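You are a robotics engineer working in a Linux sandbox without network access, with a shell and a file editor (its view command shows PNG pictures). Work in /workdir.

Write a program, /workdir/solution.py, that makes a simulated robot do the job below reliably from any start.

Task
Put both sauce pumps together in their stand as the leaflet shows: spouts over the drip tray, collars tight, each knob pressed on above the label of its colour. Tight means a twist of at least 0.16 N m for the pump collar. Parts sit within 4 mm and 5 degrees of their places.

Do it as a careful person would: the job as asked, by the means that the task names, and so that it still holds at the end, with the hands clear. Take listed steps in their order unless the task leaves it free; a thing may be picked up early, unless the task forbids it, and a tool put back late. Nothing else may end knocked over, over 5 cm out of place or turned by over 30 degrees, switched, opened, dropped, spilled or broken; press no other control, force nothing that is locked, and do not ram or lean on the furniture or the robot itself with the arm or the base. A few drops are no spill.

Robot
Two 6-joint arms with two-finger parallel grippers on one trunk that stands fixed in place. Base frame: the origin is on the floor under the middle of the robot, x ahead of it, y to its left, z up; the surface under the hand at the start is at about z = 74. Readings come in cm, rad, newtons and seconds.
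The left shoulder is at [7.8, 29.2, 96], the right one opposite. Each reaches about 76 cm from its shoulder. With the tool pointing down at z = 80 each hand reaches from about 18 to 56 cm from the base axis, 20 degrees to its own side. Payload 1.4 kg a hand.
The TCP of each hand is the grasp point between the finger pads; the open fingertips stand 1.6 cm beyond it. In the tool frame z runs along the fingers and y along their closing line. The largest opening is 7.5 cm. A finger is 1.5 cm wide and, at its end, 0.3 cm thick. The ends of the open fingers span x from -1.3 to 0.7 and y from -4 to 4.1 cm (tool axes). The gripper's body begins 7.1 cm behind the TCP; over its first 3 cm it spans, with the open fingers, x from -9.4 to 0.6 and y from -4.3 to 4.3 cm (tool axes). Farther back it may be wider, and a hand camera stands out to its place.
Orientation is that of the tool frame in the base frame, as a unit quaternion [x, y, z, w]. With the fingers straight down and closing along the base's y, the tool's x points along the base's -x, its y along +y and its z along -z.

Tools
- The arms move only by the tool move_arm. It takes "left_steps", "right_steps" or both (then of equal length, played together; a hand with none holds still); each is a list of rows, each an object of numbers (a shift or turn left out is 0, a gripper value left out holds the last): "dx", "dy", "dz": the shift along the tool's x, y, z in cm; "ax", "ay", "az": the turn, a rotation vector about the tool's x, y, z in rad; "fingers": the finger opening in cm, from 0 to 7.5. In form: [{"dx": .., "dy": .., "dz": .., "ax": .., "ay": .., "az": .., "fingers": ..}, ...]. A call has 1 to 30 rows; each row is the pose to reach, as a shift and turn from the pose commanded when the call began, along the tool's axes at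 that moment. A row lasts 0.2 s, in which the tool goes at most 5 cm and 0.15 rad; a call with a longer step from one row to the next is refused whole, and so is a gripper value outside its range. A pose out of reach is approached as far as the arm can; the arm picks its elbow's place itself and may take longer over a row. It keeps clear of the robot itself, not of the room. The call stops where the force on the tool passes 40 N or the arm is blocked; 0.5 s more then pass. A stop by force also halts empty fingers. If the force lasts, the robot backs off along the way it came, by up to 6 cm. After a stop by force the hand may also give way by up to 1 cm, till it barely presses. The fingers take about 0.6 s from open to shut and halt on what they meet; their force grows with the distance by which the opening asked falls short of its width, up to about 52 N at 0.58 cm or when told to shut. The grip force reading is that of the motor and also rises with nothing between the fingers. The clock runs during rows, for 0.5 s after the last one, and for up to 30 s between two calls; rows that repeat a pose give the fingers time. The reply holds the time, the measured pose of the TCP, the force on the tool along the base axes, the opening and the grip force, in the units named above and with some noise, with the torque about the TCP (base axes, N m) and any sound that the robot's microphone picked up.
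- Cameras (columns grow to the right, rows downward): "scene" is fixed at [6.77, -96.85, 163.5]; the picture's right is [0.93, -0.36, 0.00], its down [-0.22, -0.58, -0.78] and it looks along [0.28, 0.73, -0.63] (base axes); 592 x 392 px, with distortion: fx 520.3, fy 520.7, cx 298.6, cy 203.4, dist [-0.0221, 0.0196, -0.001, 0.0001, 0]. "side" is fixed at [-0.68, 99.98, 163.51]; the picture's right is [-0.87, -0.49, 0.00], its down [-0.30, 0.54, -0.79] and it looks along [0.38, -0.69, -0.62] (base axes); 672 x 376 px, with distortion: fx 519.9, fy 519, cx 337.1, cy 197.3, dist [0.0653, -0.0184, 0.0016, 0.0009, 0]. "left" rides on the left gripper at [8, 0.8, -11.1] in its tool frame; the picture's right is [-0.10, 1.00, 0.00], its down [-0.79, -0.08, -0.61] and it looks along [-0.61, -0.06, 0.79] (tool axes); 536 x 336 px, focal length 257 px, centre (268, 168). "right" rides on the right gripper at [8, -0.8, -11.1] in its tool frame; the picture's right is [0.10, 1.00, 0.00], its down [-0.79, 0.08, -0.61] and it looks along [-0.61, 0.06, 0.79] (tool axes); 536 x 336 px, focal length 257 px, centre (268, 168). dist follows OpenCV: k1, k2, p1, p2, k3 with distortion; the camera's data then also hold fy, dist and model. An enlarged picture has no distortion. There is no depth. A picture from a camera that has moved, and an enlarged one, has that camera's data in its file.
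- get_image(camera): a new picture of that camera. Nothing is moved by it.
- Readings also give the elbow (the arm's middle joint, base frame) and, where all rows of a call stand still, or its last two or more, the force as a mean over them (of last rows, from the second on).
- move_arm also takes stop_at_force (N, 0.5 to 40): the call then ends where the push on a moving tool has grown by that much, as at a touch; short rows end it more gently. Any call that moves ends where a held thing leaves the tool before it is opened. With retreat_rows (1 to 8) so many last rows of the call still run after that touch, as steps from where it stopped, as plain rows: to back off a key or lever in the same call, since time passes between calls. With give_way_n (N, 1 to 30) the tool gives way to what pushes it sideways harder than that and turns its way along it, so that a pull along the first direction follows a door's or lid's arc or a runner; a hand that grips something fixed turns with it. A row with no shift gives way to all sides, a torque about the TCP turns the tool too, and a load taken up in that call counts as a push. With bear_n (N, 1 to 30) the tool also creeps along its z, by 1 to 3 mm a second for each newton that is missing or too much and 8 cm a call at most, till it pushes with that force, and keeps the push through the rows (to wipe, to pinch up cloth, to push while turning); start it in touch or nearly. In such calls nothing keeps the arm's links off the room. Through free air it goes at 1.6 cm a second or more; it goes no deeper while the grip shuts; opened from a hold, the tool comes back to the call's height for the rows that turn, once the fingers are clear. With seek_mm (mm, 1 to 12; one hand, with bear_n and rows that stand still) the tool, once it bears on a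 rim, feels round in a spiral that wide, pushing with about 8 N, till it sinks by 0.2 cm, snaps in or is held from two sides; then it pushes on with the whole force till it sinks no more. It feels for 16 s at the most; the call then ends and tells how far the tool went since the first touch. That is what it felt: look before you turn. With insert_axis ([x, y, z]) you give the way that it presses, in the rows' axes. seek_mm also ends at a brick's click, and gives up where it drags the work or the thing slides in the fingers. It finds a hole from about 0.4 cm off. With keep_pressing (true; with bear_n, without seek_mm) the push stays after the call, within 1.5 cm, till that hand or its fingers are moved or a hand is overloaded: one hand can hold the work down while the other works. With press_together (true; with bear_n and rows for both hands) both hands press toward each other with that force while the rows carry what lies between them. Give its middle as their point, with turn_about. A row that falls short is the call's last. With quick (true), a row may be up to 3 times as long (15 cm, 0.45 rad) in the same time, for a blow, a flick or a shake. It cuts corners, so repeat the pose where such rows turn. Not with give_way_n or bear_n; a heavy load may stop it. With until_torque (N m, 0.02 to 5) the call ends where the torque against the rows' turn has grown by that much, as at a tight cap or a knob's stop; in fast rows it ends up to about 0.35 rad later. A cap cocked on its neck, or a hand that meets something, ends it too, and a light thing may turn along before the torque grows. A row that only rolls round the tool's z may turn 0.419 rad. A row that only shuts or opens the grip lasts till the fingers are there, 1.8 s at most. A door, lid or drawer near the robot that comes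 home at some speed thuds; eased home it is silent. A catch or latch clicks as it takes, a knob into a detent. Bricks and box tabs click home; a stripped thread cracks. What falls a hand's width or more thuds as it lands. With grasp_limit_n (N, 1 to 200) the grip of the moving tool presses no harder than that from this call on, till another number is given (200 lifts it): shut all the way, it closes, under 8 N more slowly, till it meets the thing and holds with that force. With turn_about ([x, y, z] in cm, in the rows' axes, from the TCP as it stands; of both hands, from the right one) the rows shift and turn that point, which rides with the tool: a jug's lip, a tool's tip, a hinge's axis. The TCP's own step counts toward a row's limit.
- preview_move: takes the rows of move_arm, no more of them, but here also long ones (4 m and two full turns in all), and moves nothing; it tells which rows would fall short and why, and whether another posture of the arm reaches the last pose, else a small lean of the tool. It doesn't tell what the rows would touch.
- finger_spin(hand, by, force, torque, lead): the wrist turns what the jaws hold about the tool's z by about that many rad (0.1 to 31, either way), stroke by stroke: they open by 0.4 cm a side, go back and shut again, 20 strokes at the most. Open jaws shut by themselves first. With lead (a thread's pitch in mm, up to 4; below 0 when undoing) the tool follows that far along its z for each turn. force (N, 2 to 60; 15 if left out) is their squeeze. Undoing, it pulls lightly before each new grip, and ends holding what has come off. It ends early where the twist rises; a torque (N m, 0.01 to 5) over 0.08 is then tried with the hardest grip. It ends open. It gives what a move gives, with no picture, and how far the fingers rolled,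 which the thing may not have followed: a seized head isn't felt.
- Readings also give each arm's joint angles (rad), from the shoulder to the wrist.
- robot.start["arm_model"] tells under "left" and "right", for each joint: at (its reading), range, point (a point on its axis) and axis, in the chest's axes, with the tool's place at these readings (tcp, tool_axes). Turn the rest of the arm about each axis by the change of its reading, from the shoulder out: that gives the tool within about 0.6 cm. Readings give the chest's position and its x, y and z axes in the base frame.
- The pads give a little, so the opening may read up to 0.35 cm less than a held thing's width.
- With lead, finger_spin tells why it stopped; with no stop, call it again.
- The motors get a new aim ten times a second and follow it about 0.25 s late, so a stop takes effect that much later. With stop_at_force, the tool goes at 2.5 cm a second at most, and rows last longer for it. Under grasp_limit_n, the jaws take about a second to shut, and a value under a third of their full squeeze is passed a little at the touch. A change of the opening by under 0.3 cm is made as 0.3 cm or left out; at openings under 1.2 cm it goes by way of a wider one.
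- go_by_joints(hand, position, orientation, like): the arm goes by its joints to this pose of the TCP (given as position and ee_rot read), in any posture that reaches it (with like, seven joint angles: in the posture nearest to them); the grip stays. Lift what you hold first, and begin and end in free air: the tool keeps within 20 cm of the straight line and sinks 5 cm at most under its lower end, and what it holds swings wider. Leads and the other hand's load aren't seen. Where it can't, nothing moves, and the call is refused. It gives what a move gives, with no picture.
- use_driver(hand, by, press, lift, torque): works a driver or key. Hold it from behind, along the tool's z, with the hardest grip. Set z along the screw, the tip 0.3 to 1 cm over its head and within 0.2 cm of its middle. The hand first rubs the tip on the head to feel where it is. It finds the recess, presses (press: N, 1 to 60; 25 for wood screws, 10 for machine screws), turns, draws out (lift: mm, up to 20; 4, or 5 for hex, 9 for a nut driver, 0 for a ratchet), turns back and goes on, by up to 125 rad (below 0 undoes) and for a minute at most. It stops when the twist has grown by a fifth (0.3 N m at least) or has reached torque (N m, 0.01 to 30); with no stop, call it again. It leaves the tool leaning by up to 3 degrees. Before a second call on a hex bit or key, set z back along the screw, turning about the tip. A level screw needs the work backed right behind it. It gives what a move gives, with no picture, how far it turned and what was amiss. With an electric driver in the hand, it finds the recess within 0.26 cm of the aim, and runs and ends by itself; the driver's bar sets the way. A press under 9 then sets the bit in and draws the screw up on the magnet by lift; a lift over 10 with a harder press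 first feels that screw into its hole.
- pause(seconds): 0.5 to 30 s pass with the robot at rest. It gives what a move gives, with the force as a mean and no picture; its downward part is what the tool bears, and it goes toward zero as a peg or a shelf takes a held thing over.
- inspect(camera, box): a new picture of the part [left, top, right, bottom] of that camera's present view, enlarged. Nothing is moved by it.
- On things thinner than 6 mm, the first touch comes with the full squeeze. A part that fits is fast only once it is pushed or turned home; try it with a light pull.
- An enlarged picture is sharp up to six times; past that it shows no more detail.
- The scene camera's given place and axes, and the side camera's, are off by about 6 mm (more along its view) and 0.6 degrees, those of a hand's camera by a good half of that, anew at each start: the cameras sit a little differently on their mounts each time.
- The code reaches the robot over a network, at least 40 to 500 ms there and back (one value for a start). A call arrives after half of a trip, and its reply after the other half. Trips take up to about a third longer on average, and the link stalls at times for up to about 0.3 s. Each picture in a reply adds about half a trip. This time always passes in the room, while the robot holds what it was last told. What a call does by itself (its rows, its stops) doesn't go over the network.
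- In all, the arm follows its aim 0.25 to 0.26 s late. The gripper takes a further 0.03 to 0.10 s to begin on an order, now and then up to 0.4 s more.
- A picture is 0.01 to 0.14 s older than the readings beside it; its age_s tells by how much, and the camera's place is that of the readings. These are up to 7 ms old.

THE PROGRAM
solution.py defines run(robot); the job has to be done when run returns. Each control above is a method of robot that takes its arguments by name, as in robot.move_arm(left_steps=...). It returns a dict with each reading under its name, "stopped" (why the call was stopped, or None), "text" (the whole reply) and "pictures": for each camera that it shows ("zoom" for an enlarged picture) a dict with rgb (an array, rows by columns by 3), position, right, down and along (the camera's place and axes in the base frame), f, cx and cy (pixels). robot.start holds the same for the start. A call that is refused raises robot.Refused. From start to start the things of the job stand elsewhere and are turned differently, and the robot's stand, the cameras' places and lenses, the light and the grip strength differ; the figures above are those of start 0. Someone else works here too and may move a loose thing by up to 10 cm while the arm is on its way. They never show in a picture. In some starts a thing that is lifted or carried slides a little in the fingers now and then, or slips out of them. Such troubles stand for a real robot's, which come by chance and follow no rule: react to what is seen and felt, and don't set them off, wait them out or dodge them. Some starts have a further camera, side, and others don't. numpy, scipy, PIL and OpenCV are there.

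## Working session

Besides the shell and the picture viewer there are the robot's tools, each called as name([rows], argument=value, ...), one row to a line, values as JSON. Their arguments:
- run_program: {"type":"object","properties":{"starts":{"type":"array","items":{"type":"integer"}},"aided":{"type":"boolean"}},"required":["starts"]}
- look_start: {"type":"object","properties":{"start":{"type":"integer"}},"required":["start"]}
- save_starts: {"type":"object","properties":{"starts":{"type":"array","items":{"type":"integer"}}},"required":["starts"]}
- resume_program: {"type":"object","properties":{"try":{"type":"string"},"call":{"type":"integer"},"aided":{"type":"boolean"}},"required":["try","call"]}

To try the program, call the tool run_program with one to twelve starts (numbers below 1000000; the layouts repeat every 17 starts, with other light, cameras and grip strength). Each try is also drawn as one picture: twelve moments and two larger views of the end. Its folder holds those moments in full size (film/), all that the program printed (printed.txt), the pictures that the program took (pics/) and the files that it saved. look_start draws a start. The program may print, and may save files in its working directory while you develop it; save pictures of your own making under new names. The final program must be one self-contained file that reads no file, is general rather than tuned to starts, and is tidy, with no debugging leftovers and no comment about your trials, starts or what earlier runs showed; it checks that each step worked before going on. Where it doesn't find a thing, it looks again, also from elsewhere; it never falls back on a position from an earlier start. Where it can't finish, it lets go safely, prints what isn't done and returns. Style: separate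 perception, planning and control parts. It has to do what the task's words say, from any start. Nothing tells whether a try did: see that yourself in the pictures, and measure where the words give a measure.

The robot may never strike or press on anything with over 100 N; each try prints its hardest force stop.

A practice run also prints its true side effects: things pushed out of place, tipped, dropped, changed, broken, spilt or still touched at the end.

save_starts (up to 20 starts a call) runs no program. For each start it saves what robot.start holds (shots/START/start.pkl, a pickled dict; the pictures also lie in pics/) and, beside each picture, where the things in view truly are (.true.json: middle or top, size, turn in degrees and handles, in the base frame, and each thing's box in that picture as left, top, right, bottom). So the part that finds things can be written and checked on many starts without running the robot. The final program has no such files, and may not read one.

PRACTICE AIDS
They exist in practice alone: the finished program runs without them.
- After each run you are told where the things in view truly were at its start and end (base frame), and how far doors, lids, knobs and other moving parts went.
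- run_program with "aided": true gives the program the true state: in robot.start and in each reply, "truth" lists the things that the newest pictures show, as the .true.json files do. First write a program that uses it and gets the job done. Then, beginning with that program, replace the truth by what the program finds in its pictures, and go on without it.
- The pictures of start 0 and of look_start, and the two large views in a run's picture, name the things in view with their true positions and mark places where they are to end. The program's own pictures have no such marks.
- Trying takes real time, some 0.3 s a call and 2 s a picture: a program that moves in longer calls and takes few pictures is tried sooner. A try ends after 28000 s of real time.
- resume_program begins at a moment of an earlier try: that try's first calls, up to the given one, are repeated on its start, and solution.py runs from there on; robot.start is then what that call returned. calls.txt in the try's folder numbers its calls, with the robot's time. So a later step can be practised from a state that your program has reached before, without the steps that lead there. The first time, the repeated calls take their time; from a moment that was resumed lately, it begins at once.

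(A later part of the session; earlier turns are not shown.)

run_program(starts=[104,108,98,105,106,95,103,94,92,93,96,97], aided=true)

```text
start 104: the program ran to its end; ended at 1611 s after 996 calls; force stops 0; side effects: none; picture: runs/039_start104/film.png
truly, at the start (base frame, cm): sauce jar middle [47.0, 26.0, 78.0], turned -82.0 degrees; pump lid middle [49.3, 38.3, 76.8], turned -86.0 degrees; pump barrel middle [27.8, 24.7, 79.0], turned 152.0 degrees; pump plunger middle [35.5, 36.2, 81.1], turned -90.0 degrees; sauce jar middle [54.6, -14.5, 78.0], turned 92.0 degrees; pump lid middle [54.4, -26.3, 76.8], turned -86.0 degrees; pump barrel middle [59.2, 14.9, 79.0], turned -55.0 degrees; pump plunger middle [35.5, 25.2, 81.1], turned -90.0 degrees; drip tray middle [29.2, 7.3, 74.9], turned 91.0 degrees; pump collar middle [41.9, -8.5, 75.4], turned 173.0 degrees; red pump knob middle [31.5, -22.2, 75.5], turned 101.0 degrees; pump collar middle [26.9, -12.8, 75.4], turned 34.0 degrees; yellow pump knob middle [39.7, -24.1, 75.5], turned -123.0 degrees; herb dip pot middle [44.5, 52.5, 75.1], turned -80.0 degrees; chilli dip pot middle [55.5, 52.5, 75.1], turned -105.0 degrees; sauce pump leaflet middle [75.0, 12.9, 87.3], turned -83.0 degrees
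truly, at the end (base frame, cm): sauce jar middle [51.5, 11.8, 78.4], turned -92.0 degrees; pump lid middle [49.5, 11.8, 84.5], turned -90.0 degrees; pump barrel middle [52.6, 11.8, 80.6], turned 104.0 degrees; pump plunger middle [52.6, 11.8, 82.9], turned -120.0 degrees; sauce jar middle [51.5, 1.2, 78.4], turned 88.0 degrees; pump lid middle [49.7, 1.2, 84.5], turned -90.0 degrees; pump barrel middle [52.7, 1.3, 80.6], turned -62.0 degrees; pump plunger middle [52.7, 1.4, 82.9], turned -143.0 degrees; drip tray middle [42.4, 6.6, 75.3], turned 90.0 degrees; pump collar middle [52.6, 11.8, 84.8], turned -166.0 degrees; red pump knob middle [52.6, 11.8, 89.9], turned 142.0 degrees; pump collar middle [52.8, 1.3, 84.8], turned 64.0 degrees; yellow pump knob middle [52.7, 1.4, 89.9], turned -111.0 degrees; herb dip pot middle [44.5, 52.5, 75.1], turned -80.0 degrees; pizza box lid flap middle [41.5, 63.9, 74.1], turned to 0.0 degrees (shut 90.0, open 0.0); chilli dip pot middle [55.5, 52.5, 75.1], turned -105.0 degrees
truly, parts that move: pizza box lid flap turns from 90 (shut) to 0 (open) degrees: 0 at the start, 0 to 0 on the way, 0 at the end
80 TROUBLE the arm was stopped on its way
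102 TROUBLE the knob is not where it was
322 TROUBLE the arm was stopped on its way
DONE 996 927 84

start 108: the program ran to its end; ended at 1347 s after 1187 calls; force stops 0; side effects: pump barrel1 on the floor; picture: runs/039_start108/film.png
truly, at the start (base frame, cm): sauce jar middle [63.0, 6.9, 78.0], turned -59.0 degrees; pump lid middle [59.4, 22.0, 76.8], turned 89.0 degrees; pump barrel middle [46.9, -7.7, 79.0], turned 0.0 degrees; pump plunger middle [45.5, 16.2, 81.1], turned -90.0 degrees; sauce jar middle [62.1, -32.7, 78.0], turned -12.0 degrees; pump lid middle [79.6, -46.9, 76.8], turned 44.0 degrees; pump barrel middle [45.5, 31.2, 79.0], turned -56.0 degrees; pump plunger middle [45.5, 5.2, 81.1], turned -90.0 degrees; drip tray middle [38.8, -12.1, 74.9], turned -102.0 degrees; pump collar middle [49.0, -44.7, 75.4], turned -27.0 degrees; red pump knob middle [47.4, -34.3, 75.5], turned 99.0 degrees; pump collar middle [37.2, -36.2, 75.4], turned 68.0 degrees; yellow pump knob middle [48.1, -26.8, 75.5], turned 162.0 degrees; pizza box right lid wing middle [40.9, 54.7, 74.1], turned to 0.0 degrees (shut 90.0, open 0.0); pizza box lid flap middle [51.5, 43.9, 74.1], turned to 0.0 degrees (shut 90.0, open 0.0); pizza box right back ear middle [40.0, 66.6, 74.1], turned to 0.0 degrees (shut 90.0, open 0.0)
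truly, at the end (base frame, cm): sauce jar middle [61.5, -8.1, 78.4], turned -90.0 degrees; pump lid middle [59.8, -8.0, 84.5], turned -89.0 degrees; pump barrel middle [62.8, -18.6, 80.6], turned -51.0 degrees; pump plunger middle [45.5, 16.2, 81.1], turned -90.0 degrees; sauce jar middle [61.6, -18.8, 78.4], turned 90.0 degrees; pump lid middle [59.7, -18.6, 84.5], turned -90.0 degrees; pump barrel middle [23.2, -22.1, 1.5], turned 140.0 degrees; pump plunger middle [45.5, 5.2, 81.1], turned -90.0 degrees; drip tray middle [52.5, -13.5, 75.3], turned -90.0 degrees; pump collar middle [49.0, -44.7, 75.4], turned -27.0 degrees; red pump knob middle [47.4, -34.3, 75.5], turned 99.0 degrees; pump collar middle [37.2, -36.2, 75.4], turned 68.0 degrees; yellow pump knob middle [48.1, -26.8, 75.5], turned 162.0 degrees; pizza box right lid wing middle [40.9, 54.7, 74.1], turned to 0.0 degrees (shut 90.0, open 0.0); herb dip pot middle [54.5, 32.5, 75.1], turned -80.0 degrees; pizza box lid flap middle [51.5, 43.9, 74.1], turned to 0.0 degrees (shut 90.0, open 0.0)
truly, parts that move: pizza box right lid wing turns from 90 (shut) to 0 (open) degrees: 0 at the start, 0 to 0 on the way, 0 at the end; pizza box lid flap turns from 90 (shut) to 0 (open) degrees: 0 at the start, 0 to 0 on the way, 0 at the end; pizza box right back ear turns from 90 (shut) to 0 (open) degrees: 0 at the start, 0 to 0 on the way, 0 at the end
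55 TROUBLE the arm was stopped on its way
471 TROUBLE the arm was stopped on its way
Stopped: a barrel has got lost. Not done: the barrels, the plungers, the collars, the knobs.

start 98: the program ran to its end; ended at 1855 s after 1024 calls; force stops 0; side effects: none; picture: runs/039_start98/film.png
truly, at the start (base frame, cm): sauce jar middle [50.5, 28.2, 78.0], turned 3.0 degrees; pump lid middle [67.2, 34.3, 76.8], turned 19.0 degrees; pump barrel middle [36.6, 41.3, 79.0], turned 23.0 degrees; pump plunger middle [40.5, 36.2, 81.1], turned -90.0 degrees; sauce jar middle [58.3, -11.9, 78.0], turned -177.0 degrees; pump lid middle [57.7, -27.6, 76.8], turned -87.0 degrees; pump barrel middle [32.2, 20.9, 79.0], turned -38.0 degrees; pump plunger middle [40.5, 25.2, 81.1], turned -90.0 degrees; drip tray middle [37.2, 2.7, 74.9], turned 77.0 degrees; pump collar middle [35.9, -16.6, 75.4], turned 124.0 degrees; red pump knob middle [44.5, -20.6, 75.5], turned 88.0 degrees; pump collar middle [65.9, -2.1, 75.4], turned 90.0 degrees; yellow pump knob middle [31.1, -28.4, 75.5], turned 116.0 degrees; herb dip pot middle [49.5, 52.5, 75.1], turned -80.0 degrees
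truly, at the end (base frame, cm): sauce jar middle [56.6, 11.8, 78.4], turned -92.0 degrees; pump lid middle [54.7, 11.8, 84.5], turned -90.0 degrees; pump barrel middle [57.8, 11.9, 80.6], turned -24.0 degrees; pump plunger middle [57.9, 11.8, 82.9], turned -120.0 degrees; sauce jar middle [56.4, 1.2, 78.4], turned -92.0 degrees; pump lid middle [54.7, 1.2, 84.5], turned -90.0 degrees; pump barrel middle [57.8, 1.2, 80.6], turned 11.0 degrees; pump plunger middle [57.7, 1.2, 82.9], turned -107.0 degrees; drip tray middle [47.7, 6.3, 75.3], turned 90.0 degrees; pump collar middle [57.7, 1.2, 84.8], turned 172.0 degrees; red pump knob middle [57.9, 11.8, 89.9], turned 118.0 degrees; pump collar middle [57.8, 11.8, 84.8], turned 135.0 degrees; yellow pump knob middle [57.7, 1.2, 89.9], turned 74.0 degrees; herb dip pot middle [49.5, 52.5, 75.1], turned -80.0 degrees; pizza box lid flap middle [46.5, 63.9, 74.1], turned to 0.0 degrees (shut 90.0, open 0.0); chilli dip pot middle [60.5, 52.5, 75.1], turned -105.0 degrees
truly, parts that move: pizza box lid flap turns from 90 (shut) to 0 (open) degrees: 0 at the start, 0 to 0 on the way, 0 at the end
DONE 1024 1075 114

start 105: the program ran to its end; ended at 1552 s after 777 calls; force stops 0; side effects: none; picture: runs/039_start105/film.png
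truly, at the start (base frame, cm): sauce jar middle [52.1, 19.7, 78.0], turned 19.0 degrees; pump lid middle [63.0, 34.9, 76.8], turned -79.0 degrees; pump barrel middle [26.5, 27.2, 79.0], turned 37.0 degrees; pump plunger middle [35.5, 31.2, 81.1], turned -90.0 degrees; sauce jar middle [57.4, -17.5, 78.0], turned -67.0 degrees; pump lid middle [51.8, -32.5, 76.8], turned -110.0 degrees; pump barrel middle [53.2, -0.9, 79.4], turned 124.0 degrees; pump plunger middle [35.5, 20.2, 81.1], turned -90.0 degrees; drip tray middle [35.6, -13.3, 74.9], turned 103.0 degrees; pump collar middle [44.9, -19.6, 75.4], turned -168.0 degrees; red pump knob middle [38.8, -28.4, 75.5], turned 175.0 degrees; pump collar middle [25.1, -16.3, 75.4], turned 123.0 degrees; yellow pump knob middle [29.0, -34.7, 75.5], turned -84.0 degrees; herb dip pot middle [44.5, 47.5, 75.1], turned -80.0 degrees
truly, at the end (base frame, cm): sauce jar middle [51.5, 6.8, 78.4], turned -92.0 degrees; pump lid middle [49.5, 6.8, 84.5], turned -90.0 degrees; pump barrel middle [52.6, 6.8, 80.6], turned 89.0 degrees; pump plunger middle [52.6, 6.8, 82.9], turned -108.0 degrees; sauce jar middle [51.5, -3.8, 78.4], turned -92.0 degrees; pump lid middle [49.6, -3.8, 84.5], turned -90.0 degrees; pump barrel middle [52.7, -3.9, 80.6], turned 89.0 degrees; pump plunger middle [52.7, -3.9, 82.9], turned -140.0 degrees; drip tray middle [42.6, 1.6, 75.3], turned 90.0 degrees; pump collar middle [52.7, -3.8, 84.8], turned -156.0 degrees; red pump knob middle [52.6, 6.8, 89.9], turned -105.0 degrees; pump collar middle [52.6, 6.8, 84.8], turned 174.0 degrees; yellow pump knob middle [52.7, -3.9, 89.9], turned -111.0 degrees; herb dip pot middle [44.5, 47.5, 75.1], turned -80.0 degrees; pizza box lid flap middle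 [41.5, 58.9, 74.1], turned to 0.0 degrees (shut 90.0, open 0.0); chilli dip pot middle [55.5, 47.5, 75.1], turned -105.0 degrees
truly, parts that move: pizza box lid flap turns from 90 (shut) to 0 (open) degrees: 0 at the start, 0 to 0 on the way, 0 at the end
180 TROUBLE the lid is not where it was
307 TROUBLE the arm was stopped on its way
DONE 777 815 63

start 106: the program ran to its end; ended at 2323 s after 1091 calls; force stops 0; side effects: none; picture: runs/039_start106/film.png
truly, at the start (base frame, cm): sauce jar middle [65.5, 18.2, 78.0], turned -6.0 degrees; pump lid middle [63.8, 33.2, 76.8], turned -81.0 degrees; pump barrel middle [44.8, 51.2, 79.0], turned -70.0 degrees; pump plunger middle [45.5, 31.2, 81.1], turned -90.0 degrees; sauce jar middle [61.1, -15.4, 78.0], turned 97.0 degrees; pump lid middle [75.8, -24.8, 76.8], turned -17.0 degrees; pump barrel middle [37.4, 21.6, 79.0], turned -131.0 degrees; pump plunger middle [45.5, 20.2, 81.1], turned -90.0 degrees; drip tray middle [43.0, 0.5, 74.9], turned 96.0 degrees; pump collar middle [36.9, -18.2, 75.4], turned 72.0 degrees; red pump knob middle [55.7, -25.5, 75.5], turned -54.0 degrees; pump collar middle [47.8, -25.3, 75.4], turned -8.0 degrees; yellow pump knob middle [36.1, -25.5, 75.5], turned 85.0 degrees; herb dip pot middle [54.5, 47.5, 75.1], turned -80.0 degrees
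truly, at the end (base frame, cm): sauce jar middle [61.4, 6.8, 78.4], turned -91.0 degrees; pump lid middle [59.5, 6.8, 84.5], turned -90.0 degrees; pump barrel middle [62.5, 6.9, 80.6], turned -128.0 degrees; pump plunger middle [62.6, 6.9, 82.9], turned -110.0 degrees; sauce jar middle [61.5, -3.8, 78.4], turned 88.0 degrees; pump lid middle [59.7, -3.8, 84.5], turned -90.0 degrees; pump barrel middle [62.8, -3.8, 80.6], turned 177.0 degrees; pump plunger middle [62.9, -3.8, 82.9], turned -125.0 degrees; drip tray middle [52.5, 1.7, 75.3], turned 90.0 degrees; pump collar middle [62.6, 6.8, 84.8], turned 112.0 degrees; red pump knob middle [62.6, 6.9, 89.9], turned -5.0 degrees; pump collar middle [62.7, -3.8, 84.8], turned -7.0 degrees; yellow pump knob middle [62.8, -3.8, 89.9], turned 36.0 degrees; herb dip pot middle [54.5, 47.5, 75.1], turned -80.0 degrees; pizza box lid flap middle [51.5, 58.9, 74.1], turned to 0.0 degrees (shut 90.0, open 0.0)
truly, parts that move: pizza box lid flap turns from 90 (shut) to 0 (open) degrees: 0 at the start, 0 to 0 on the way, 0 at the end; pizza box right lid wing turns from 90 (shut) to 0 (open) degrees: 0 at the start, 0 to 0 on the way, 0 at the end
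DONE 1091 1171 104

start 95: the program ran to its end; ended at 2131 s after 944 calls; force stops 0; side effects: none; picture: runs/039_start95/film.png
truly, at the start (base frame, cm): sauce jar middle [56.2, 23.2, 78.0], turned 171.0 degrees; pump lid middle [79.3, 39.1, 76.8], turned 80.0 degrees; pump barrel middle [38.5, 20.8, 79.0], turned 112.0 degrees; pump plunger middle [45.5, 36.2, 81.1], turned -90.0 degrees; sauce jar middle [63.3, -11.3, 78.0], turned -179.0 degrees; pump lid middle [69.4, -30.6, 76.8], turned 32.0 degrees; pump barrel middle [38.7, 48.9, 79.0], turned 119.0 degrees; pump plunger middle [45.5, 25.2, 81.1], turned -90.0 degrees; drip tray middle [41.4, 5.2, 74.9], turned -86.0 degrees; pump collar middle [48.6, -9.8, 75.4], turned 59.0 degrees; red pump knob middle [35.7, -9.1, 75.5], turned 157.0 degrees; pump collar middle [46.6, -18.8, 75.4], turned 103.0 degrees; yellow pump knob middle [36.9, -20.0, 75.5], turned -6.0 degrees
truly, at the end (base frame, cm): sauce jar middle [61.4, 11.8, 78.4], turned 88.0 degrees; pump lid middle [59.7, 11.8, 84.5], turned -90.0 degrees; pump barrel middle [62.7, 1.2, 80.6], turned 78.0 degrees; pump plunger middle [62.8, 11.8, 82.9], turned -116.0 degrees; sauce jar middle [61.5, 1.2, 78.4], turned -92.0 degrees; pump lid middle [59.6, 1.2, 84.5], turned -90.0 degrees; pump barrel middle [62.7, 11.8, 80.6], turned 78.0 degrees; pump plunger middle [62.6, 1.2, 82.9], turned -106.0 degrees; drip tray middle [52.6, 6.4, 75.3], turned -90.0 degrees; pump collar middle [62.7, 11.8, 84.8], turned 80.0 degrees; red pump knob middle [62.8, 11.8, 89.9], turned -171.0 degrees; pump collar middle [62.7, 1.1, 84.8], turned 116.0 degrees; yellow pump knob middle [62.7, 1.2, 89.9], turned -46.0 degrees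; herb dip pot middle [54.5, 52.5, 75.1], turned -80.0 degrees
truly, parts that move: pizza box lid flap turns from 90 (shut) to 0 (open) degrees: 0 at the start, 0 to 0 on the way, 0 at the end; pizza box right lid wing turns from 90 (shut) to 0 (open) degrees: 0 at the start, 0 to 0 on the way, 0 at the end
220 TROUBLE the arm was stopped on its way
609 TROUBLE the collar is not where it was
DONE 944 1056 85

start 103: the program ran to its end; ended at 1716 s after 844 calls; force stops 0; side effects: none; picture: runs/039_start103/film.png
truly, at the start (base frame, cm): sauce jar middle [56.3, 25.2, 78.0], turned -85.0 degrees; pump lid middle [62.9, 39.1, 76.8], turned -109.0 degrees; pump barrel middle [47.3, 39.7, 79.0], turned 33.0 degrees; pump plunger middle [40.5, 36.2, 81.1], turned -90.0 degrees; sauce jar middle [60.5, -11.0, 78.0], turned 83.0 degrees; pump lid middle [56.7, -29.0, 76.8], turned 41.0 degrees; pump barrel middle [46.7, 2.1, 79.4], turned -30.0 degrees; pump plunger middle [40.5, 25.2, 81.1], turned -90.0 degrees; drip tray middle [37.7, 2.4, 74.9], turned -89.0 degrees; pump collar middle [30.5, 13.0, 75.4], turned 169.0 degrees; red pump knob middle [48.8, -16.0, 75.5], turned 156.0 degrees; pump collar middle [35.7, -21.5, 75.4], turned -90.0 degrees; yellow pump knob middle [42.3, -11.4, 75.5], turned -21.0 degrees; herb dip pot middle [49.5, 52.5, 75.1], turned -80.0 degrees
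truly, at the end (base frame, cm): sauce jar middle [56.4, 11.8, 78.4], turned -92.0 degrees; pump lid middle [54.5, 11.9, 84.5], turned -90.0 degrees; pump barrel middle [57.6, 11.9, 80.6], turned 66.0 degrees; pump plunger middle [57.5, 11.9, 82.9], turned -121.0 degrees; sauce jar middle [56.5, 1.2, 78.4], turned 88.0 degrees; pump lid middle [54.7, 1.1, 84.5], turned -90.0 degrees; pump barrel middle [57.8, 1.2, 80.6], turned -51.0 degrees; pump plunger middle [57.9, 1.1, 82.9], turned -108.0 degrees; drip tray middle [47.6, 6.6, 75.3], turned -90.0 degrees; pump collar middle [57.6, 11.9, 84.8], turned -130.0 degrees; red pump knob middle [57.5, 11.9, 89.9], turned -173.0 degrees; pump collar middle [57.8, 1.1, 84.8], turned -141.0 degrees; yellow pump knob middle [57.9, 1.1, 89.9], turned -2.0 degrees; herb dip pot middle [49.5, 52.5, 75.1], turned -80.0 degrees; pizza box lid flap middle [46.5, 63.9, 74.1], turned to 0.0 degrees (shut 90.0, open 0.0); chilli dip pot middle [60.5, 52.5, 75.1], turned -105.0 degrees
truly, parts that move: pizza box lid flap turns from 90 (shut) to 0 (open) degrees: 0 at the start, 0 to 0 on the way, 0 at the end
DONE 844 904 66

start 94: the program ran to its end; ended at 1653 s after 929 calls; force stops 0; side effects: none; picture: runs/039_start94/film.png
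truly, at the start (base frame, cm): sauce jar middle [51.8, 19.5, 78.0], turned 86.0 degrees; pump lid middle [54.4, 35.3, 76.8], turned -72.0 degrees; pump barrel middle [32.0, 47.0, 79.0], turned 94.0 degrees; pump plunger middle [40.5, 31.2, 81.1], turned -90.0 degrees; sauce jar middle [58.4, -16.5, 78.0], turned -93.0 degrees; pump lid middle [62.8, -29.8, 76.8], turned -90.0 degrees; pump barrel middle [75.3, 34.2, 79.0], turned 15.0 degrees; pump plunger middle [40.5, 20.2, 81.1], turned -90.0 degrees; drip tray middle [35.8, 3.4, 74.9], turned 86.0 degrees; pump collar middle [44.6, -17.0, 75.4], turned 81.0 degrees; red pump knob middle [39.9, -24.0, 75.5], turned -111.0 degrees; pump collar middle [47.2, -29.1, 75.4], turned -55.0 degrees; yellow pump knob middle [33.8, -11.6, 75.5], turned 170.0 degrees; herb dip pot middle [49.5, 47.5, 75.1], turned -80.0 degrees
truly, at the end (base frame, cm): sauce jar middle [56.5, 6.9, 78.4], turned 90.0 degrees; pump lid middle [54.5, 6.8, 84.5], turned -90.0 degrees; pump barrel middle [57.6, 6.8, 80.6], turned 1.0 degrees; pump plunger middle [57.6, 6.8, 82.9], turned -134.0 degrees; sauce jar middle [56.4, -3.8, 78.4], turned -92.0 degrees; pump lid middle [54.5, -3.8, 84.5], turned -90.0 degrees; pump barrel middle [57.6, -3.9, 80.6], turned 4.0 degrees; pump plunger middle [57.5, -3.9, 82.9], turned -117.0 degrees; drip tray middle [47.5, 1.4, 75.3], turned 90.0 degrees; pump collar middle [57.6, 6.8, 84.8], turned 112.0 degrees; red pump knob middle [57.6, 6.8, 89.9], turned -122.0 degrees; pump collar middle [57.6, -3.8, 84.8], turned -15.0 degrees; yellow pump knob middle [57.5, -3.9, 89.9], turned 120.0 degrees; herb dip pot middle [49.5, 47.5, 75.1], turned -80.0 degrees; pizza box lid flap middle [46.5,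 58.9, 74.1], turned to 0.0 degrees (shut 90.0, open 0.0); chilli dip pot middle [60.5, 47.5, 75.1], turned -105.0 degrees
truly, parts that move: pizza box lid flap turns from 90 (shut) to 0 (open) degrees: 0 at the start, 0 to 0 on the way, 0 at the end; pizza box right lid wing turns from 90 (shut) to 0 (open) degrees: 0 at the start, 0 to 0 on the way, 0 at the end
410 TROUBLE the arm was stopped on its way
DONE 929 916 73

start 92: the program ran to its end; ended at 1918 s after 953 calls; force stops 0; side effects: none; picture: runs/039_start92/film.png
truly, at the start (base frame, cm): sauce jar middle [61.5, 20.7, 78.0], turned 69.0 degrees; pump lid middle [70.9, 36.5, 76.8], turned 87.0 degrees; pump barrel middle [52.1, 37.3, 79.0], turned -26.0 degrees; pump plunger middle [45.5, 31.2, 81.1], turned -90.0 degrees; sauce jar middle [59.6, -17.1, 78.0], turned 164.0 degrees; pump lid middle [59.8, -32.4, 76.8], turned -105.0 degrees; pump barrel middle [52.7, 30.7, 79.0], turned 172.0 degrees; pump plunger middle [45.5, 20.2, 81.1], turned -90.0 degrees; drip tray middle [39.7, 3.5, 74.9], turned -82.0 degrees; pump collar middle [49.0, -19.9, 75.4], turned -129.0 degrees; red pump knob middle [38.6, -36.3, 75.5], turned -161.0 degrees; pump collar middle [37.9, -17.8, 75.4], turned 7.0 degrees; yellow pump knob middle [45.4, -28.6, 75.5], turned -73.0 degrees; pizza box right lid wing middle [40.9, 69.7, 74.1], turned to 0.0 degrees (shut 90.0, open 0.0); herb dip pot middle [54.5, 47.5, 75.1], turned -80.0 degrees; pizza box lid flap middle [51.5, 58.9, 74.1], turned to 0.0 degrees (shut 90.0, open 0.0)
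truly, at the end (base frame, cm): sauce jar middle [61.5, 6.8, 78.4], turned 88.0 degrees; pump lid middle [59.7, 6.8, 84.5], turned -90.0 degrees; pump barrel middle [62.8, 6.8, 80.6], turned -21.0 degrees; pump plunger middle [62.9, 6.8, 82.9], turned -110.0 degrees; sauce jar middle [61.5, -3.8, 78.4], turned 88.0 degrees; pump lid middle [59.6, -3.7, 84.5], turned -90.0 degrees; pump barrel middle [62.7, -3.7, 80.6], turned -114.0 degrees; pump plunger middle [62.7, -3.7, 82.9], turned -119.0 degrees; drip tray middle [52.5, 1.6, 75.3], turned -90.0 degrees; pump collar middle [62.6, -3.8, 84.8], turned -118.0 degrees; red pump knob middle [62.9, 6.8, 89.9], turned -91.0 degrees; pump collar middle [62.8, 6.8, 84.8], turned 48.0 degrees; yellow pump knob middle [62.7, -3.7, 89.9], turned -51.0 degrees; herb dip pot middle [54.5, 47.5, 75.1], turned -80.0 degrees; pizza box lid flap middle [51.5, 58.9, 74.1], turned to 0.0 degrees (shut 90.0, open 0.0)
truly, parts that move: pizza box right lid wing turns from 90 (shut) to 0 (open) degrees: 0 at the start, 0 to 0 on the way, 0 at the end; pizza box lid flap turns from 90 (shut) to 0 (open) degrees: 0 at the start, 0 to 0 on the way, 0 at the end
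DONE 953 1009 78

start 93: the program ran to its end; ended at 1674 s after 808 calls; force stops 0; side effects: none; picture: runs/039_start93/film.png
truly, at the start (base frame, cm): sauce jar middle [55.2, 19.0, 78.0], turned 162.0 degrees; pump lid middle [55.9, 33.8, 76.8], turned -85.0 degrees; pump barrel middle [40.6, 48.2, 79.0], turned 7.0 degrees; pump plunger middle [40.5, 31.2, 81.1], turned -90.0 degrees; sauce jar middle [60.1, -16.7, 78.0], turned 40.0 degrees; pump lid middle [55.3, -31.3, 76.8], turned -87.0 degrees; pump barrel middle [31.1, 21.8, 79.0], turned 127.0 degrees; pump plunger middle [40.5, 20.2, 81.1], turned -90.0 degrees; drip tray middle [35.0, -12.3, 74.9], turned -91.0 degrees; pump collar middle [47.1, -14.0, 75.4], turned 54.0 degrees; red pump knob middle [40.5, -35.2, 75.5], turned 90.0 degrees; pump collar middle [33.4, -36.2, 75.4], turned 9.0 degrees; yellow pump knob middle [43.1, -21.9, 75.5], turned 91.0 degrees; herb dip pot middle [49.5, 47.5, 75.1], turned -80.0 degrees; chilli dip pot middle [60.5, 47.5, 75.1], turned -105.0 degrees
truly, at the end (base frame, cm): sauce jar middle [56.4, 6.8, 78.4], turned 88.0 degrees; pump lid middle [54.5, 6.7, 84.5], turned -90.0 degrees; pump barrel middle [57.5, 6.8, 80.6], turned -47.0 degrees; pump plunger middle [57.5, 6.7, 82.9], turned -109.0 degrees; sauce jar middle [56.4, -3.8, 78.4], turned 88.0 degrees; pump lid middle [54.5, -3.8, 84.5], turned -90.0 degrees; pump barrel middle [57.6, -3.8, 80.6], turned 90.0 degrees; pump plunger middle [57.7, -3.8, 82.9], turned -109.0 degrees; drip tray middle [47.5, 1.6, 75.3], turned -90.0 degrees; pump collar middle [57.5, 6.7, 84.8], turned 75.0 degrees; red pump knob middle [57.5, 6.7, 89.9], turned 171.0 degrees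; pump collar middle [57.6, -3.8, 84.8], turned -11.0 degrees; yellow pump knob middle [57.7, -3.8, 89.9], turned 110.0 degrees; herb dip pot middle [49.5, 47.5, 75.1], turned -80.0 degrees; pizza box lid flap middle [46.5, 58.9, 74.1], turned to 0.0 degrees (shut 90.0, open 0.0); chilli dip pot middle [60.5, 47.5, 75.1], turned -105.0 degrees
truly, parts that move: pizza box lid flap turns from 90 (shut) to 0 (open) degrees: 0 at the start, 0 to 0 on the way, 0 at the end; pizza box right lid wing turns from 90 (shut) to 0 (open) degrees: 0 at the start, 0 to 0 on the way, 0 at the end
DONE 808 858 60

start 96: the program ran to its end; ended at 2304 s after 1017 calls; force stops 0; side effects: none; picture: runs/039_start96/film.png
truly, at the start (base frame, cm): sauce jar middle [63.9, 9.0, 78.0], turned 80.0 degrees; pump lid middle [59.0, 20.7, 76.8], turned -90.0 degrees; pump barrel middle [51.9, 8.1, 79.0], turned -91.0 degrees; pump plunger middle [45.5, 21.2, 81.1], turned -90.0 degrees; sauce jar middle [63.4, -27.3, 78.0], turned 47.0 degrees; pump lid middle [57.0, -45.5, 76.8], turned 53.0 degrees; pump barrel middle [37.7, 21.8, 79.0], turned 63.0 degrees; pump plunger middle [45.5, 10.2, 81.1], turned -90.0 degrees; drip tray middle [36.7, -13.4, 74.9], turned 94.0 degrees; pump collar middle [33.1, -30.7, 75.4], turned 116.0 degrees; red pump knob middle [47.8, -30.3, 75.5], turned -119.0 degrees; pump collar middle [43.4, -40.7, 75.4], turned 128.0 degrees; yellow pump knob middle [45.6, -11.3, 75.5], turned 71.0 degrees; pizza box right lid wing middle [40.9, 59.7, 74.1], turned to 0.0 degrees (shut 90.0, open 0.0); pizza box lid flap middle [51.5, 48.9, 74.1], turned to 0.0 degrees (shut 90.0, open 0.0); pizza box right back ear middle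 [40.0, 71.6, 74.1], turned to 0.0 degrees (shut 90.0, open 0.0)
truly, at the end (base frame, cm): sauce jar middle [61.5, -3.2, 78.4], turned 88.0 degrees; pump lid middle [59.5, -3.2, 84.5], turned -90.0 degrees; pump barrel middle [62.6, -13.8, 80.6], turned -149.0 degrees; pump plunger middle [62.6, -3.3, 82.9], turned -103.0 degrees; sauce jar middle [61.5, -13.8, 78.4], turned 88.0 degrees; pump lid middle [59.5, -13.7, 84.5], turned -90.0 degrees; pump barrel middle [62.6, -3.3, 80.6], turned 13.0 degrees; pump plunger middle [62.6, -13.7, 82.9], turned -121.0 degrees; drip tray middle [52.6, -8.4, 75.3], turned 90.0 degrees; pump collar middle [62.6, -3.2, 84.8], turned 77.0 degrees; red pump knob middle [62.6, -3.3, 89.9], turned -99.0 degrees; pump collar middle [62.6, -13.7, 84.8], turned 158.0 degrees; yellow pump knob middle [62.6, -13.7, 89.9], turned 51.0 degrees; herb dip pot middle [54.5, 37.5, 75.1], turned -80.0 degrees; pizza box lid flap middle [51.5, 48.9, 74.1], turned to 0.0 degrees (shut 90.0, open 0.0); pizza box right lid wing middle [40.9, 59.7, 74.1], turned to 0.0 degrees (shut 90.0, open 0.0)
truly, parts that move: pizza box right lid wing turns from 90 (shut) to 0 (open) degrees: 0 at the start, 0 to 0 on the way, 0 at the end; pizza box lid flap turns from 90 (shut) to 0 (open) degrees: 0 at the start, 0 to 0 on the way, 0 at the end; pizza box right back ear turns from 90 (shut) to 0 (open) degrees: 0 at the start, 0 to 0 on the way, 0 at the end
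DONE 1017 1126 90

start 97: the program ran to its end; ended at 1926 s after 998 calls; force stops 0; side effects: none; picture: runs/039_start97/film.png
truly, at the start (base frame, cm): sauce jar middle [67.3, 12.8, 78.0], turned -106.0 degrees; pump lid middle [67.4, 29.0, 76.8], turned -71.0 degrees; pump barrel middle [54.0, 12.9, 79.0], turned -15.0 degrees; pump plunger middle [45.5, 26.2, 81.1], turned -90.0 degrees; sauce jar middle [68.6, -22.3, 78.0], turned 178.0 degrees; pump lid middle [61.9, -36.0, 76.8], turned -94.0 degrees; pump barrel middle [37.9, 23.0, 79.0], turned 103.0 degrees; pump plunger middle [45.5, 15.2, 81.1], turned -90.0 degrees; drip tray middle [41.1, -10.9, 74.9], turned 89.0 degrees; pump collar middle [56.3, -24.0, 75.4], turned -158.0 degrees; red pump knob middle [36.2, -34.8, 75.5], turned 135.0 degrees; pump collar middle [46.0, -26.8, 75.4], turned 23.0 degrees; yellow pump knob middle [47.3, -35.8, 75.5], turned -103.0 degrees; pizza box right lid wing middle [40.9, 64.7, 74.1], turned to 0.0 degrees (shut 90.0, open 0.0); pizza box lid flap middle [51.5, 53.9, 74.1], turned to 0.0 degrees (shut 90.0, open 0.0); herb dip pot middle [54.5, 42.5, 75.1], turned -80.0 degrees
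truly, at the end (base frame, cm): sauce jar middle [61.4, 1.8, 78.4], turned -91.0 degrees; pump lid middle [59.5, 1.8, 84.5], turned -90.0 degrees; pump barrel middle [62.6, -8.8, 80.6], turned -38.0 degrees; pump plunger middle [62.6, 1.9, 82.9], turned -109.0 degrees; sauce jar middle [61.5, -8.9, 78.4], turned -92.0 degrees; pump lid middle [59.5, -8.8, 84.5], turned -90.0 degrees; pump barrel middle [62.6, 1.9, 80.6], turned 57.0 degrees; pump plunger middle [62.6, -8.8, 82.9], turned -119.0 degrees; drip tray middle [52.4, -3.4, 75.3], turned 90.0 degrees; pump collar middle [62.6, 1.9, 84.8], turned -139.0 degrees; red pump knob middle [62.6, 1.9, 89.9], turned 114.0 degrees; pump collar middle [62.6, -8.8, 84.8], turned 40.0 degrees; yellow pump knob middle [62.6, -8.8, 89.9], turned -73.0 degrees; herb dip pot middle [54.5, 42.5, 75.1], turned -80.0 degrees; pizza box lid flap middle [51.5, 53.9, 74.1], turned to 0.0 degrees (shut 90.0, open 0.0); pizza box right lid wing middle [40.9, 64.7, 74.1], turned to 0.0 degrees (shut 90.0, open 0.0)
truly, parts that move: pizza box right lid wing turns from 90 (shut) to 0 (open) degrees: 0 at the start, 0 to 0 on the way, 0 at the end; pizza box lid flap turns from 90 (shut) to 0 (open) degrees: 0 at the start, 0 to 0 on the way, 0 at the end
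DONE 998 1013 65
```

```bash
cd /workdir; for d in runs/039_start*; do echo "== $(basename $d)"; grep -hE -B1 "STOP" $d/log.txt | cut -c1-200 | head -8;  grep -hE "OFF TRUTH|HEARD (thud|crack)" $d/log.txt | cut -c1-120 | head -6; done
```

```text
== 039_start103
== 039_start104
[79]    closed 0.27 [1.5, 0.7]
[80] STOP stopped in row 5 (right hand): the held thing left the tool; the commanded pose is now the measured one
--
[321]    closed 3.45 [1.8, 1.0, 0.2]
[322] STOP stopped in row 6 (left hand): the held thing left the tool; the commanded pose is now the measured one
== 039_start105
[78] OFF TRUTH barrel [-0.11 -0.56  0.33] tilt 0 0
[195] OFF TRUTH lid [ 0.16 -0.31  0.03] tilt 0 0
[229] OFF TRUTH lid [-0.35 -0.09  0.02] tilt 0 0
== 039_start106
== 039_start108
[53]    closed 3.2 [3.3, 1.5, 0.4]
[55] STOP stopped in row 1 (right hand): the held thing left the tool; the commanded pose is now the measured one
--
[468]    closed 3.3 [1.2, 2.0, 1.6, 1.4, 1.1]
[471] STOP stopped in row 9 (left hand): the held thing left the tool; the commanded pose is now the measured one
[472] HEARD thud, thud
== 039_start92
== 039_start93
== 039_start94
[409]    down [0.   0.1  4.55] 2.0
[410] STOP stopped in row 7 (left hand): the held thing left the tool; the commanded pose is now the measured one
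[102] OFF TRUTH jar [-0.18 -0.24  0.36] tilt 1 1
== 039_start95
[218]    closed 3.5 [2.0, 0.9]
[220] STOP stopped in row 7 (right hand): the held thing left the tool; the commanded pose is now the measured one
== 039_start96
== 039_start97
== 039_start98
```

```bash
cd /workdir; grep -vE "^\[[0-9]+\]      v[0-9]+" runs/039_start108/log.txt | cut -c1-170 | awk -F'[][]' '$2>=425 && $2<560' | head -60; sed -n 440,476p runs/039_start108/calls.txt | cut -c1-200
```

```text
[426]      truth barrel [-0.01 -0.   -0.07] tilt 2 2
[426]    in hand [0.12 0.01 0.09] [ 0.29  0.83 -0.54]
[431]      truth barrel [ 0.06  0.02 -0.07] tilt 0 0
[431]    in hand [0.02 0.01 0.01] [ 0.43  0.67 -0.58]
[437]    lined up [3.6, 3.2, 1.8, 1.6, 0.7, 0.9, 0.5] [-0.02  0.03  9.38] [0.49 0.49 0.78]
[438]    down [ 0.02 -0.    8.59] 0.8
[439]    down [0.08 0.04 7.72] 0.8
[440]    down [-0.05  0.08  5.66] 2.0
[441]    down [0.09 0.16 3.77] 2.0
[442]    down [ 0.16 -0.02  1.97] 2.0
[443]    down [-0.01  0.02 -0.04] 2.0
[451]      truth barrel [ 0.02 -0.02 -0.03] tilt 0 0
[451]    released [ 0.03  0.08 -0.06] [  0.05   0.06 -40.01]
[451] SAVED barrel-1
[451] MOVE barrel [46. 31. 74.] 0 tilt 0 cost 2.2 left p 38 h 0 -50 to [39. -9. 74.] 0 t505
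[457]      truth barrel [-0.05 -0.09 -0.04] tilt 0 0
[468]    closed 3.3 [1.2, 2.0, 1.6, 1.4, 1.1]
[471] STOP stopped in row 9 (left hand): the held thing left the tool; the commanded pose is now the measured one
[471] TROUBLE the arm was stopped on its way
[472] HEARD thud, thud
[480]    no    barrel [39. -9. 74.] tilt 0 1.00 0.00 0.00
[484]    no    barrel [58.4 -3.2 77.2] tilt 87 0.57 0.00 0.00
[488]    no    barrel [51.1 -4.  75.2] tilt 87 0.54 0.33 0.33
[492]    no    barrel [ 63.2 -23.5  82.8] tilt 0 0.54 0.00 0.00
[496]    no    barrel [48.9 19.  79.1] tilt 87 0.53 0.00 0.00
[501]    no    barrel [54.2 -6.1 84.1] tilt 87 0.56 0.00 0.00
[505]    no    barrel [58.3 11.9 74. ] tilt 0 0.55 0.00 0.00
[509]    no    barrel [43.6 11.4 78.7] tilt 87 0.52 0.00 0.00
[514]    no    barrel [ 46.2 -33.8  77.9] tilt 87 0.70 0.00 0.00
[518]    no    barrel [51.6 -0.3 76.5] tilt 87 0.64 0.33 0.29
[522]    no    barrel [ 55.3 -24.4  76.4] tilt 86 0.55 0.44 0.29
[527]    no    barrel [ 49.1 -22.3  75.2] tilt 91 0.52 0.49 0.00
[531]    no    barrel [49.5 -7.4 75.2] tilt 90 0.52 0.61 0.00
[531]    no    barrel [ 49.5 -22.3  75.1] tilt 91 0.50 0.52 0.00
[536]    no    barrel [ 63.2 -23.5  82.8] tilt 0 0.63 0.00 0.00
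[540]    no    barrel [56.7 -6.2 77.8] tilt 87 0.58 0.41 0.00
[544]    no    barrel [67.  -8.8 75.3] tilt 87 0.58 0.00 0.00
[548]    no    barrel [66.4 -5.4 84.1] tilt 87 0.55 0.00 0.00
[553]    no    barrel [ 52.1 -17.7  79.3] tilt 90 0.56 0.35 0.35
[557]    no    barrel [ 53.  -25.   88.5] tilt 87 0.54 0.00 0.00
440 793.0 s move_arm
441 796.7 s move_arm
442 800.2 s move_arm
443 803.7 s move_arm
444 808.6 s move_arm
445 812.5 s move_arm
446 814.0 s move_arm
447 817.7 s move_arm
448 817.9 s inspect
449 818.2 s inspect
450 818.5 s inspect
451 818.8 s inspect
452 827.3 s move_arm
453 830.5 s move_arm
454 830.7 s inspect
455 831.0 s inspect
456 831.3 s inspect
457 831.6 s inspect
458 832.2 s inspect
459 832.5 s inspect
460 835.2 s move_arm
461 837.9 s move_arm
462 842.0 s move_arm
463 842.2 s inspect
464 844.9 s move_arm
465 847.4 s move_arm
466 849.9 s move_arm
467 852.4 s move_arm
468 853.9 s move_arm
469 855.7 s move_arm
470 862.5 s move_arm
471 865.2 s move_arm
472 866.1 s move_arm
473 868.5 s move_arm
474 870.6 s move_arm
475 875.0 s move_arm
476 875.1 s inspect
```

```bash
cd /workdir; f(){ echo "=== $1"; grep -vE "^\[[0-9]+\]      v[0-9]+|   truth|down |in hand" runs/039_start$1/log.txt | cut -c1-150 | awk -F'[][]' -v a=$2 -v b=$3 '$2>=a && $2<b' | head -$4; }; f 105 170 345 45; f 94 395 470 22; f 104 78 135 22; grep -c MOVE runs/039_start*/log.txt | cut -d: -f2 | xargs
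```

```text
=== 105
[175]    released [-0.   -0.09 -0.  ] [-0.04  0.05  0.46]
[175] SAVED jar-1
[175] MOVE lid [64. 36. 74.] 11 tilt 0 cost 2.4 left p 42 h 1 -9 to [51.  7. 82.] 1 t204
[180] TROUBLE the lid is not where it was
[188]    no    lid [51.   6.9 81.2] tilt 2 1.00 0.32 0.32
[191]    FOUND lid [66.2 28.2 74. ] tilt 0 0.80 0.81 0.81
[191]    no    lid [68.7 29.2 74. ] tilt 0 0.53 0.44 0.44
[191] MOVE lid [66. 28. 74.] 23 tilt 0 cost 2.4 left p 46 h -7 -29 to [51.  7. 82.] 1 t223
[195] OFF TRUTH lid [ 0.16 -0.31  0.03] tilt 0 0
[201]    closed 3.51 [0.8]
[215]    lined up [4.8, 3.3, 2.7, 0.9, 0.2] [-0.01 -0.01  1.19] [0.35 0.37 0.53]
[224]    released [0.17 0.   0.02] [ 0.01 -0.03  0.14]
[224] SAVED lid1
[224] MOVE lid [ 53. -33.  74.] -20 tilt 0 cost 2.3 right p 38 h 0 21 to [51. -4. 82.] 1 t258
[229] OFF TRUTH lid [-0.35 -0.09  0.02] tilt 0 0
[238]    closed 3.46 [1.6, 1.0, 0.6]
[253]    lined up [3.6, 2.8, 1.9, 2.1, 1.0, 1.7, 0.4] [0.02 0.03 1.23] [0.48 0.49 0.57]
[262]    released [0.09 0.13 0.06] [-0.   -0.03  0.36]
[262] SAVED lid-1
[262] MOVE barrel [30.  1. 74.] -20 tilt 0 cost 2.6 right p 42 h 50 31 to [52. -3. 76.] 1 t297
[276]    closed 3.3 [1.8, 1.1, 1.2, 0.3]
[290]    lined up [5.0, 1.5, 1.7, 1.0, 2.7, 0.5] [-0.05 -0.01  9.27] [0.49 0.59 0.66]
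[304]    released [ 0.12  0.05 -0.03] [  0.65  -0.6  -38.16]
[304] SAVED barrel-1
[304] MOVE barrel [26. 28. 74.] 0 tilt 0 cost 2.8 left p 34 h 60 -9 to [52.  7. 76.] 1 t336
[306] SHORT [('left hand out of reach, approached as far as the arm can', "row 14 (row 14: the arm would meet the robot's body; short by 0.5 cm and 0.
[307] TROUBLE the arm was stopped on its way
[310] MOVE barrel [26. 28. 74.] 0 tilt 0 cost 3.8 left p 46 h -70 -19 to [52.  7. 76.] 1 t341
[322]    closed 3.15 [2.2, 0.9]
[338]    lined up [5.9, 2.7, 2.4, 1.8, 1.7, 1.1, 0.7] [-0.06 -0.02  9.21] [0.43 0.5  0.53]
=== 94
[405]    lined up [1.8, 2.2, 0.2] [-0.01  0.   10.06] [0.39 0.35 0.51]
[410] STOP stopped in row 7 (left hand): the held thing left the tool; the commanded pose is now the measured one
[410] TROUBLE the arm was stopped on its way
[419]    FOUND plunger [57.4  6.3 76.2] tilt 0 1.00 0.88 0.88
[423]    no    plunger [67.7 -5.5 75.1] tilt 93 0.57 0.40 0.40
[427]    no    plunger [66.4  9.9 75.1] tilt 92 0.56 0.43 0.43
[431]    no    plunger [62.3 -0.3 82.7] tilt 2 0.53 0.31 0.31
[435]    no    plunger [58.5 -3.3 86. ] tilt 0 0.50 0.38 0.38
[435] SAVED plunger1
[435] MOVE collar [ 44. -17.  74.] 0 tilt 0 cost 3.0 left p 46 h -50 -20 to [57.  6. 84.] -90 t439
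[447]    closed 4.42 [2.3, 0.6]
[462]    lined up [2.0, 2.2, 1.4, 1.1, 0.4] [0.03 0.01 6.21] [0.48 0.48 0.7 ]
=== 104
[79]    closed 0.27 [1.5, 0.7]
[80] STOP stopped in row 5 (right hand): the held thing left the tool; the commanded pose is now the measured one
[80] TROUBLE the arm was stopped on its way
[89]    no    tray [42.3  6.2 74.4] tilt 0 1.00 0.00 0.00
[92]    FOUND tray [ 33.2 -31.6  74. ] tilt 0 0.88 0.85 0.85
[92]    FOUND tray [ 33.2 -31.6  74. ] tilt 0 0.85 0.85 0.85
[95]    FOUND tray [ 30.1 -30.8  74. ] tilt 0 0.72 0.66 0.66
[95]    FOUND tray [ 32.8 -31.7  74. ] tilt 0 0.70 0.75 0.75
[95] MOVE tray [ 33. -32.  74.] 75 tilt 0 cost 4.1 right p 26 h 75 0 to [42.  6. 74.] 0 t122
[102] TROUBLE the knob is not where it was
[111]    no    knob [ 31.5 -22.6  74. ] tilt 0 1.04 0.68 0.00
[115]    no    knob [ 30.3 -21.2  75.7] tilt 72 0.89 0.37 0.00
[119]    no    knob [ 31.5 -22.5  78.2] tilt 179 0.84 0.58 0.58
[123]    no    knob [ 32.1 -24.3  76.2] tilt 80 0.74 0.30 0.00
[127]    no    knob [ 44.2 -27.   78.2] tilt 179 0.65 0.49 0.49
[133]    FOUND knob [ 44.1 -26.9  74. ] tilt 0 0.78 0.91 0.91
15 18 16 14 11 15 13 13 17 17 13 15
```

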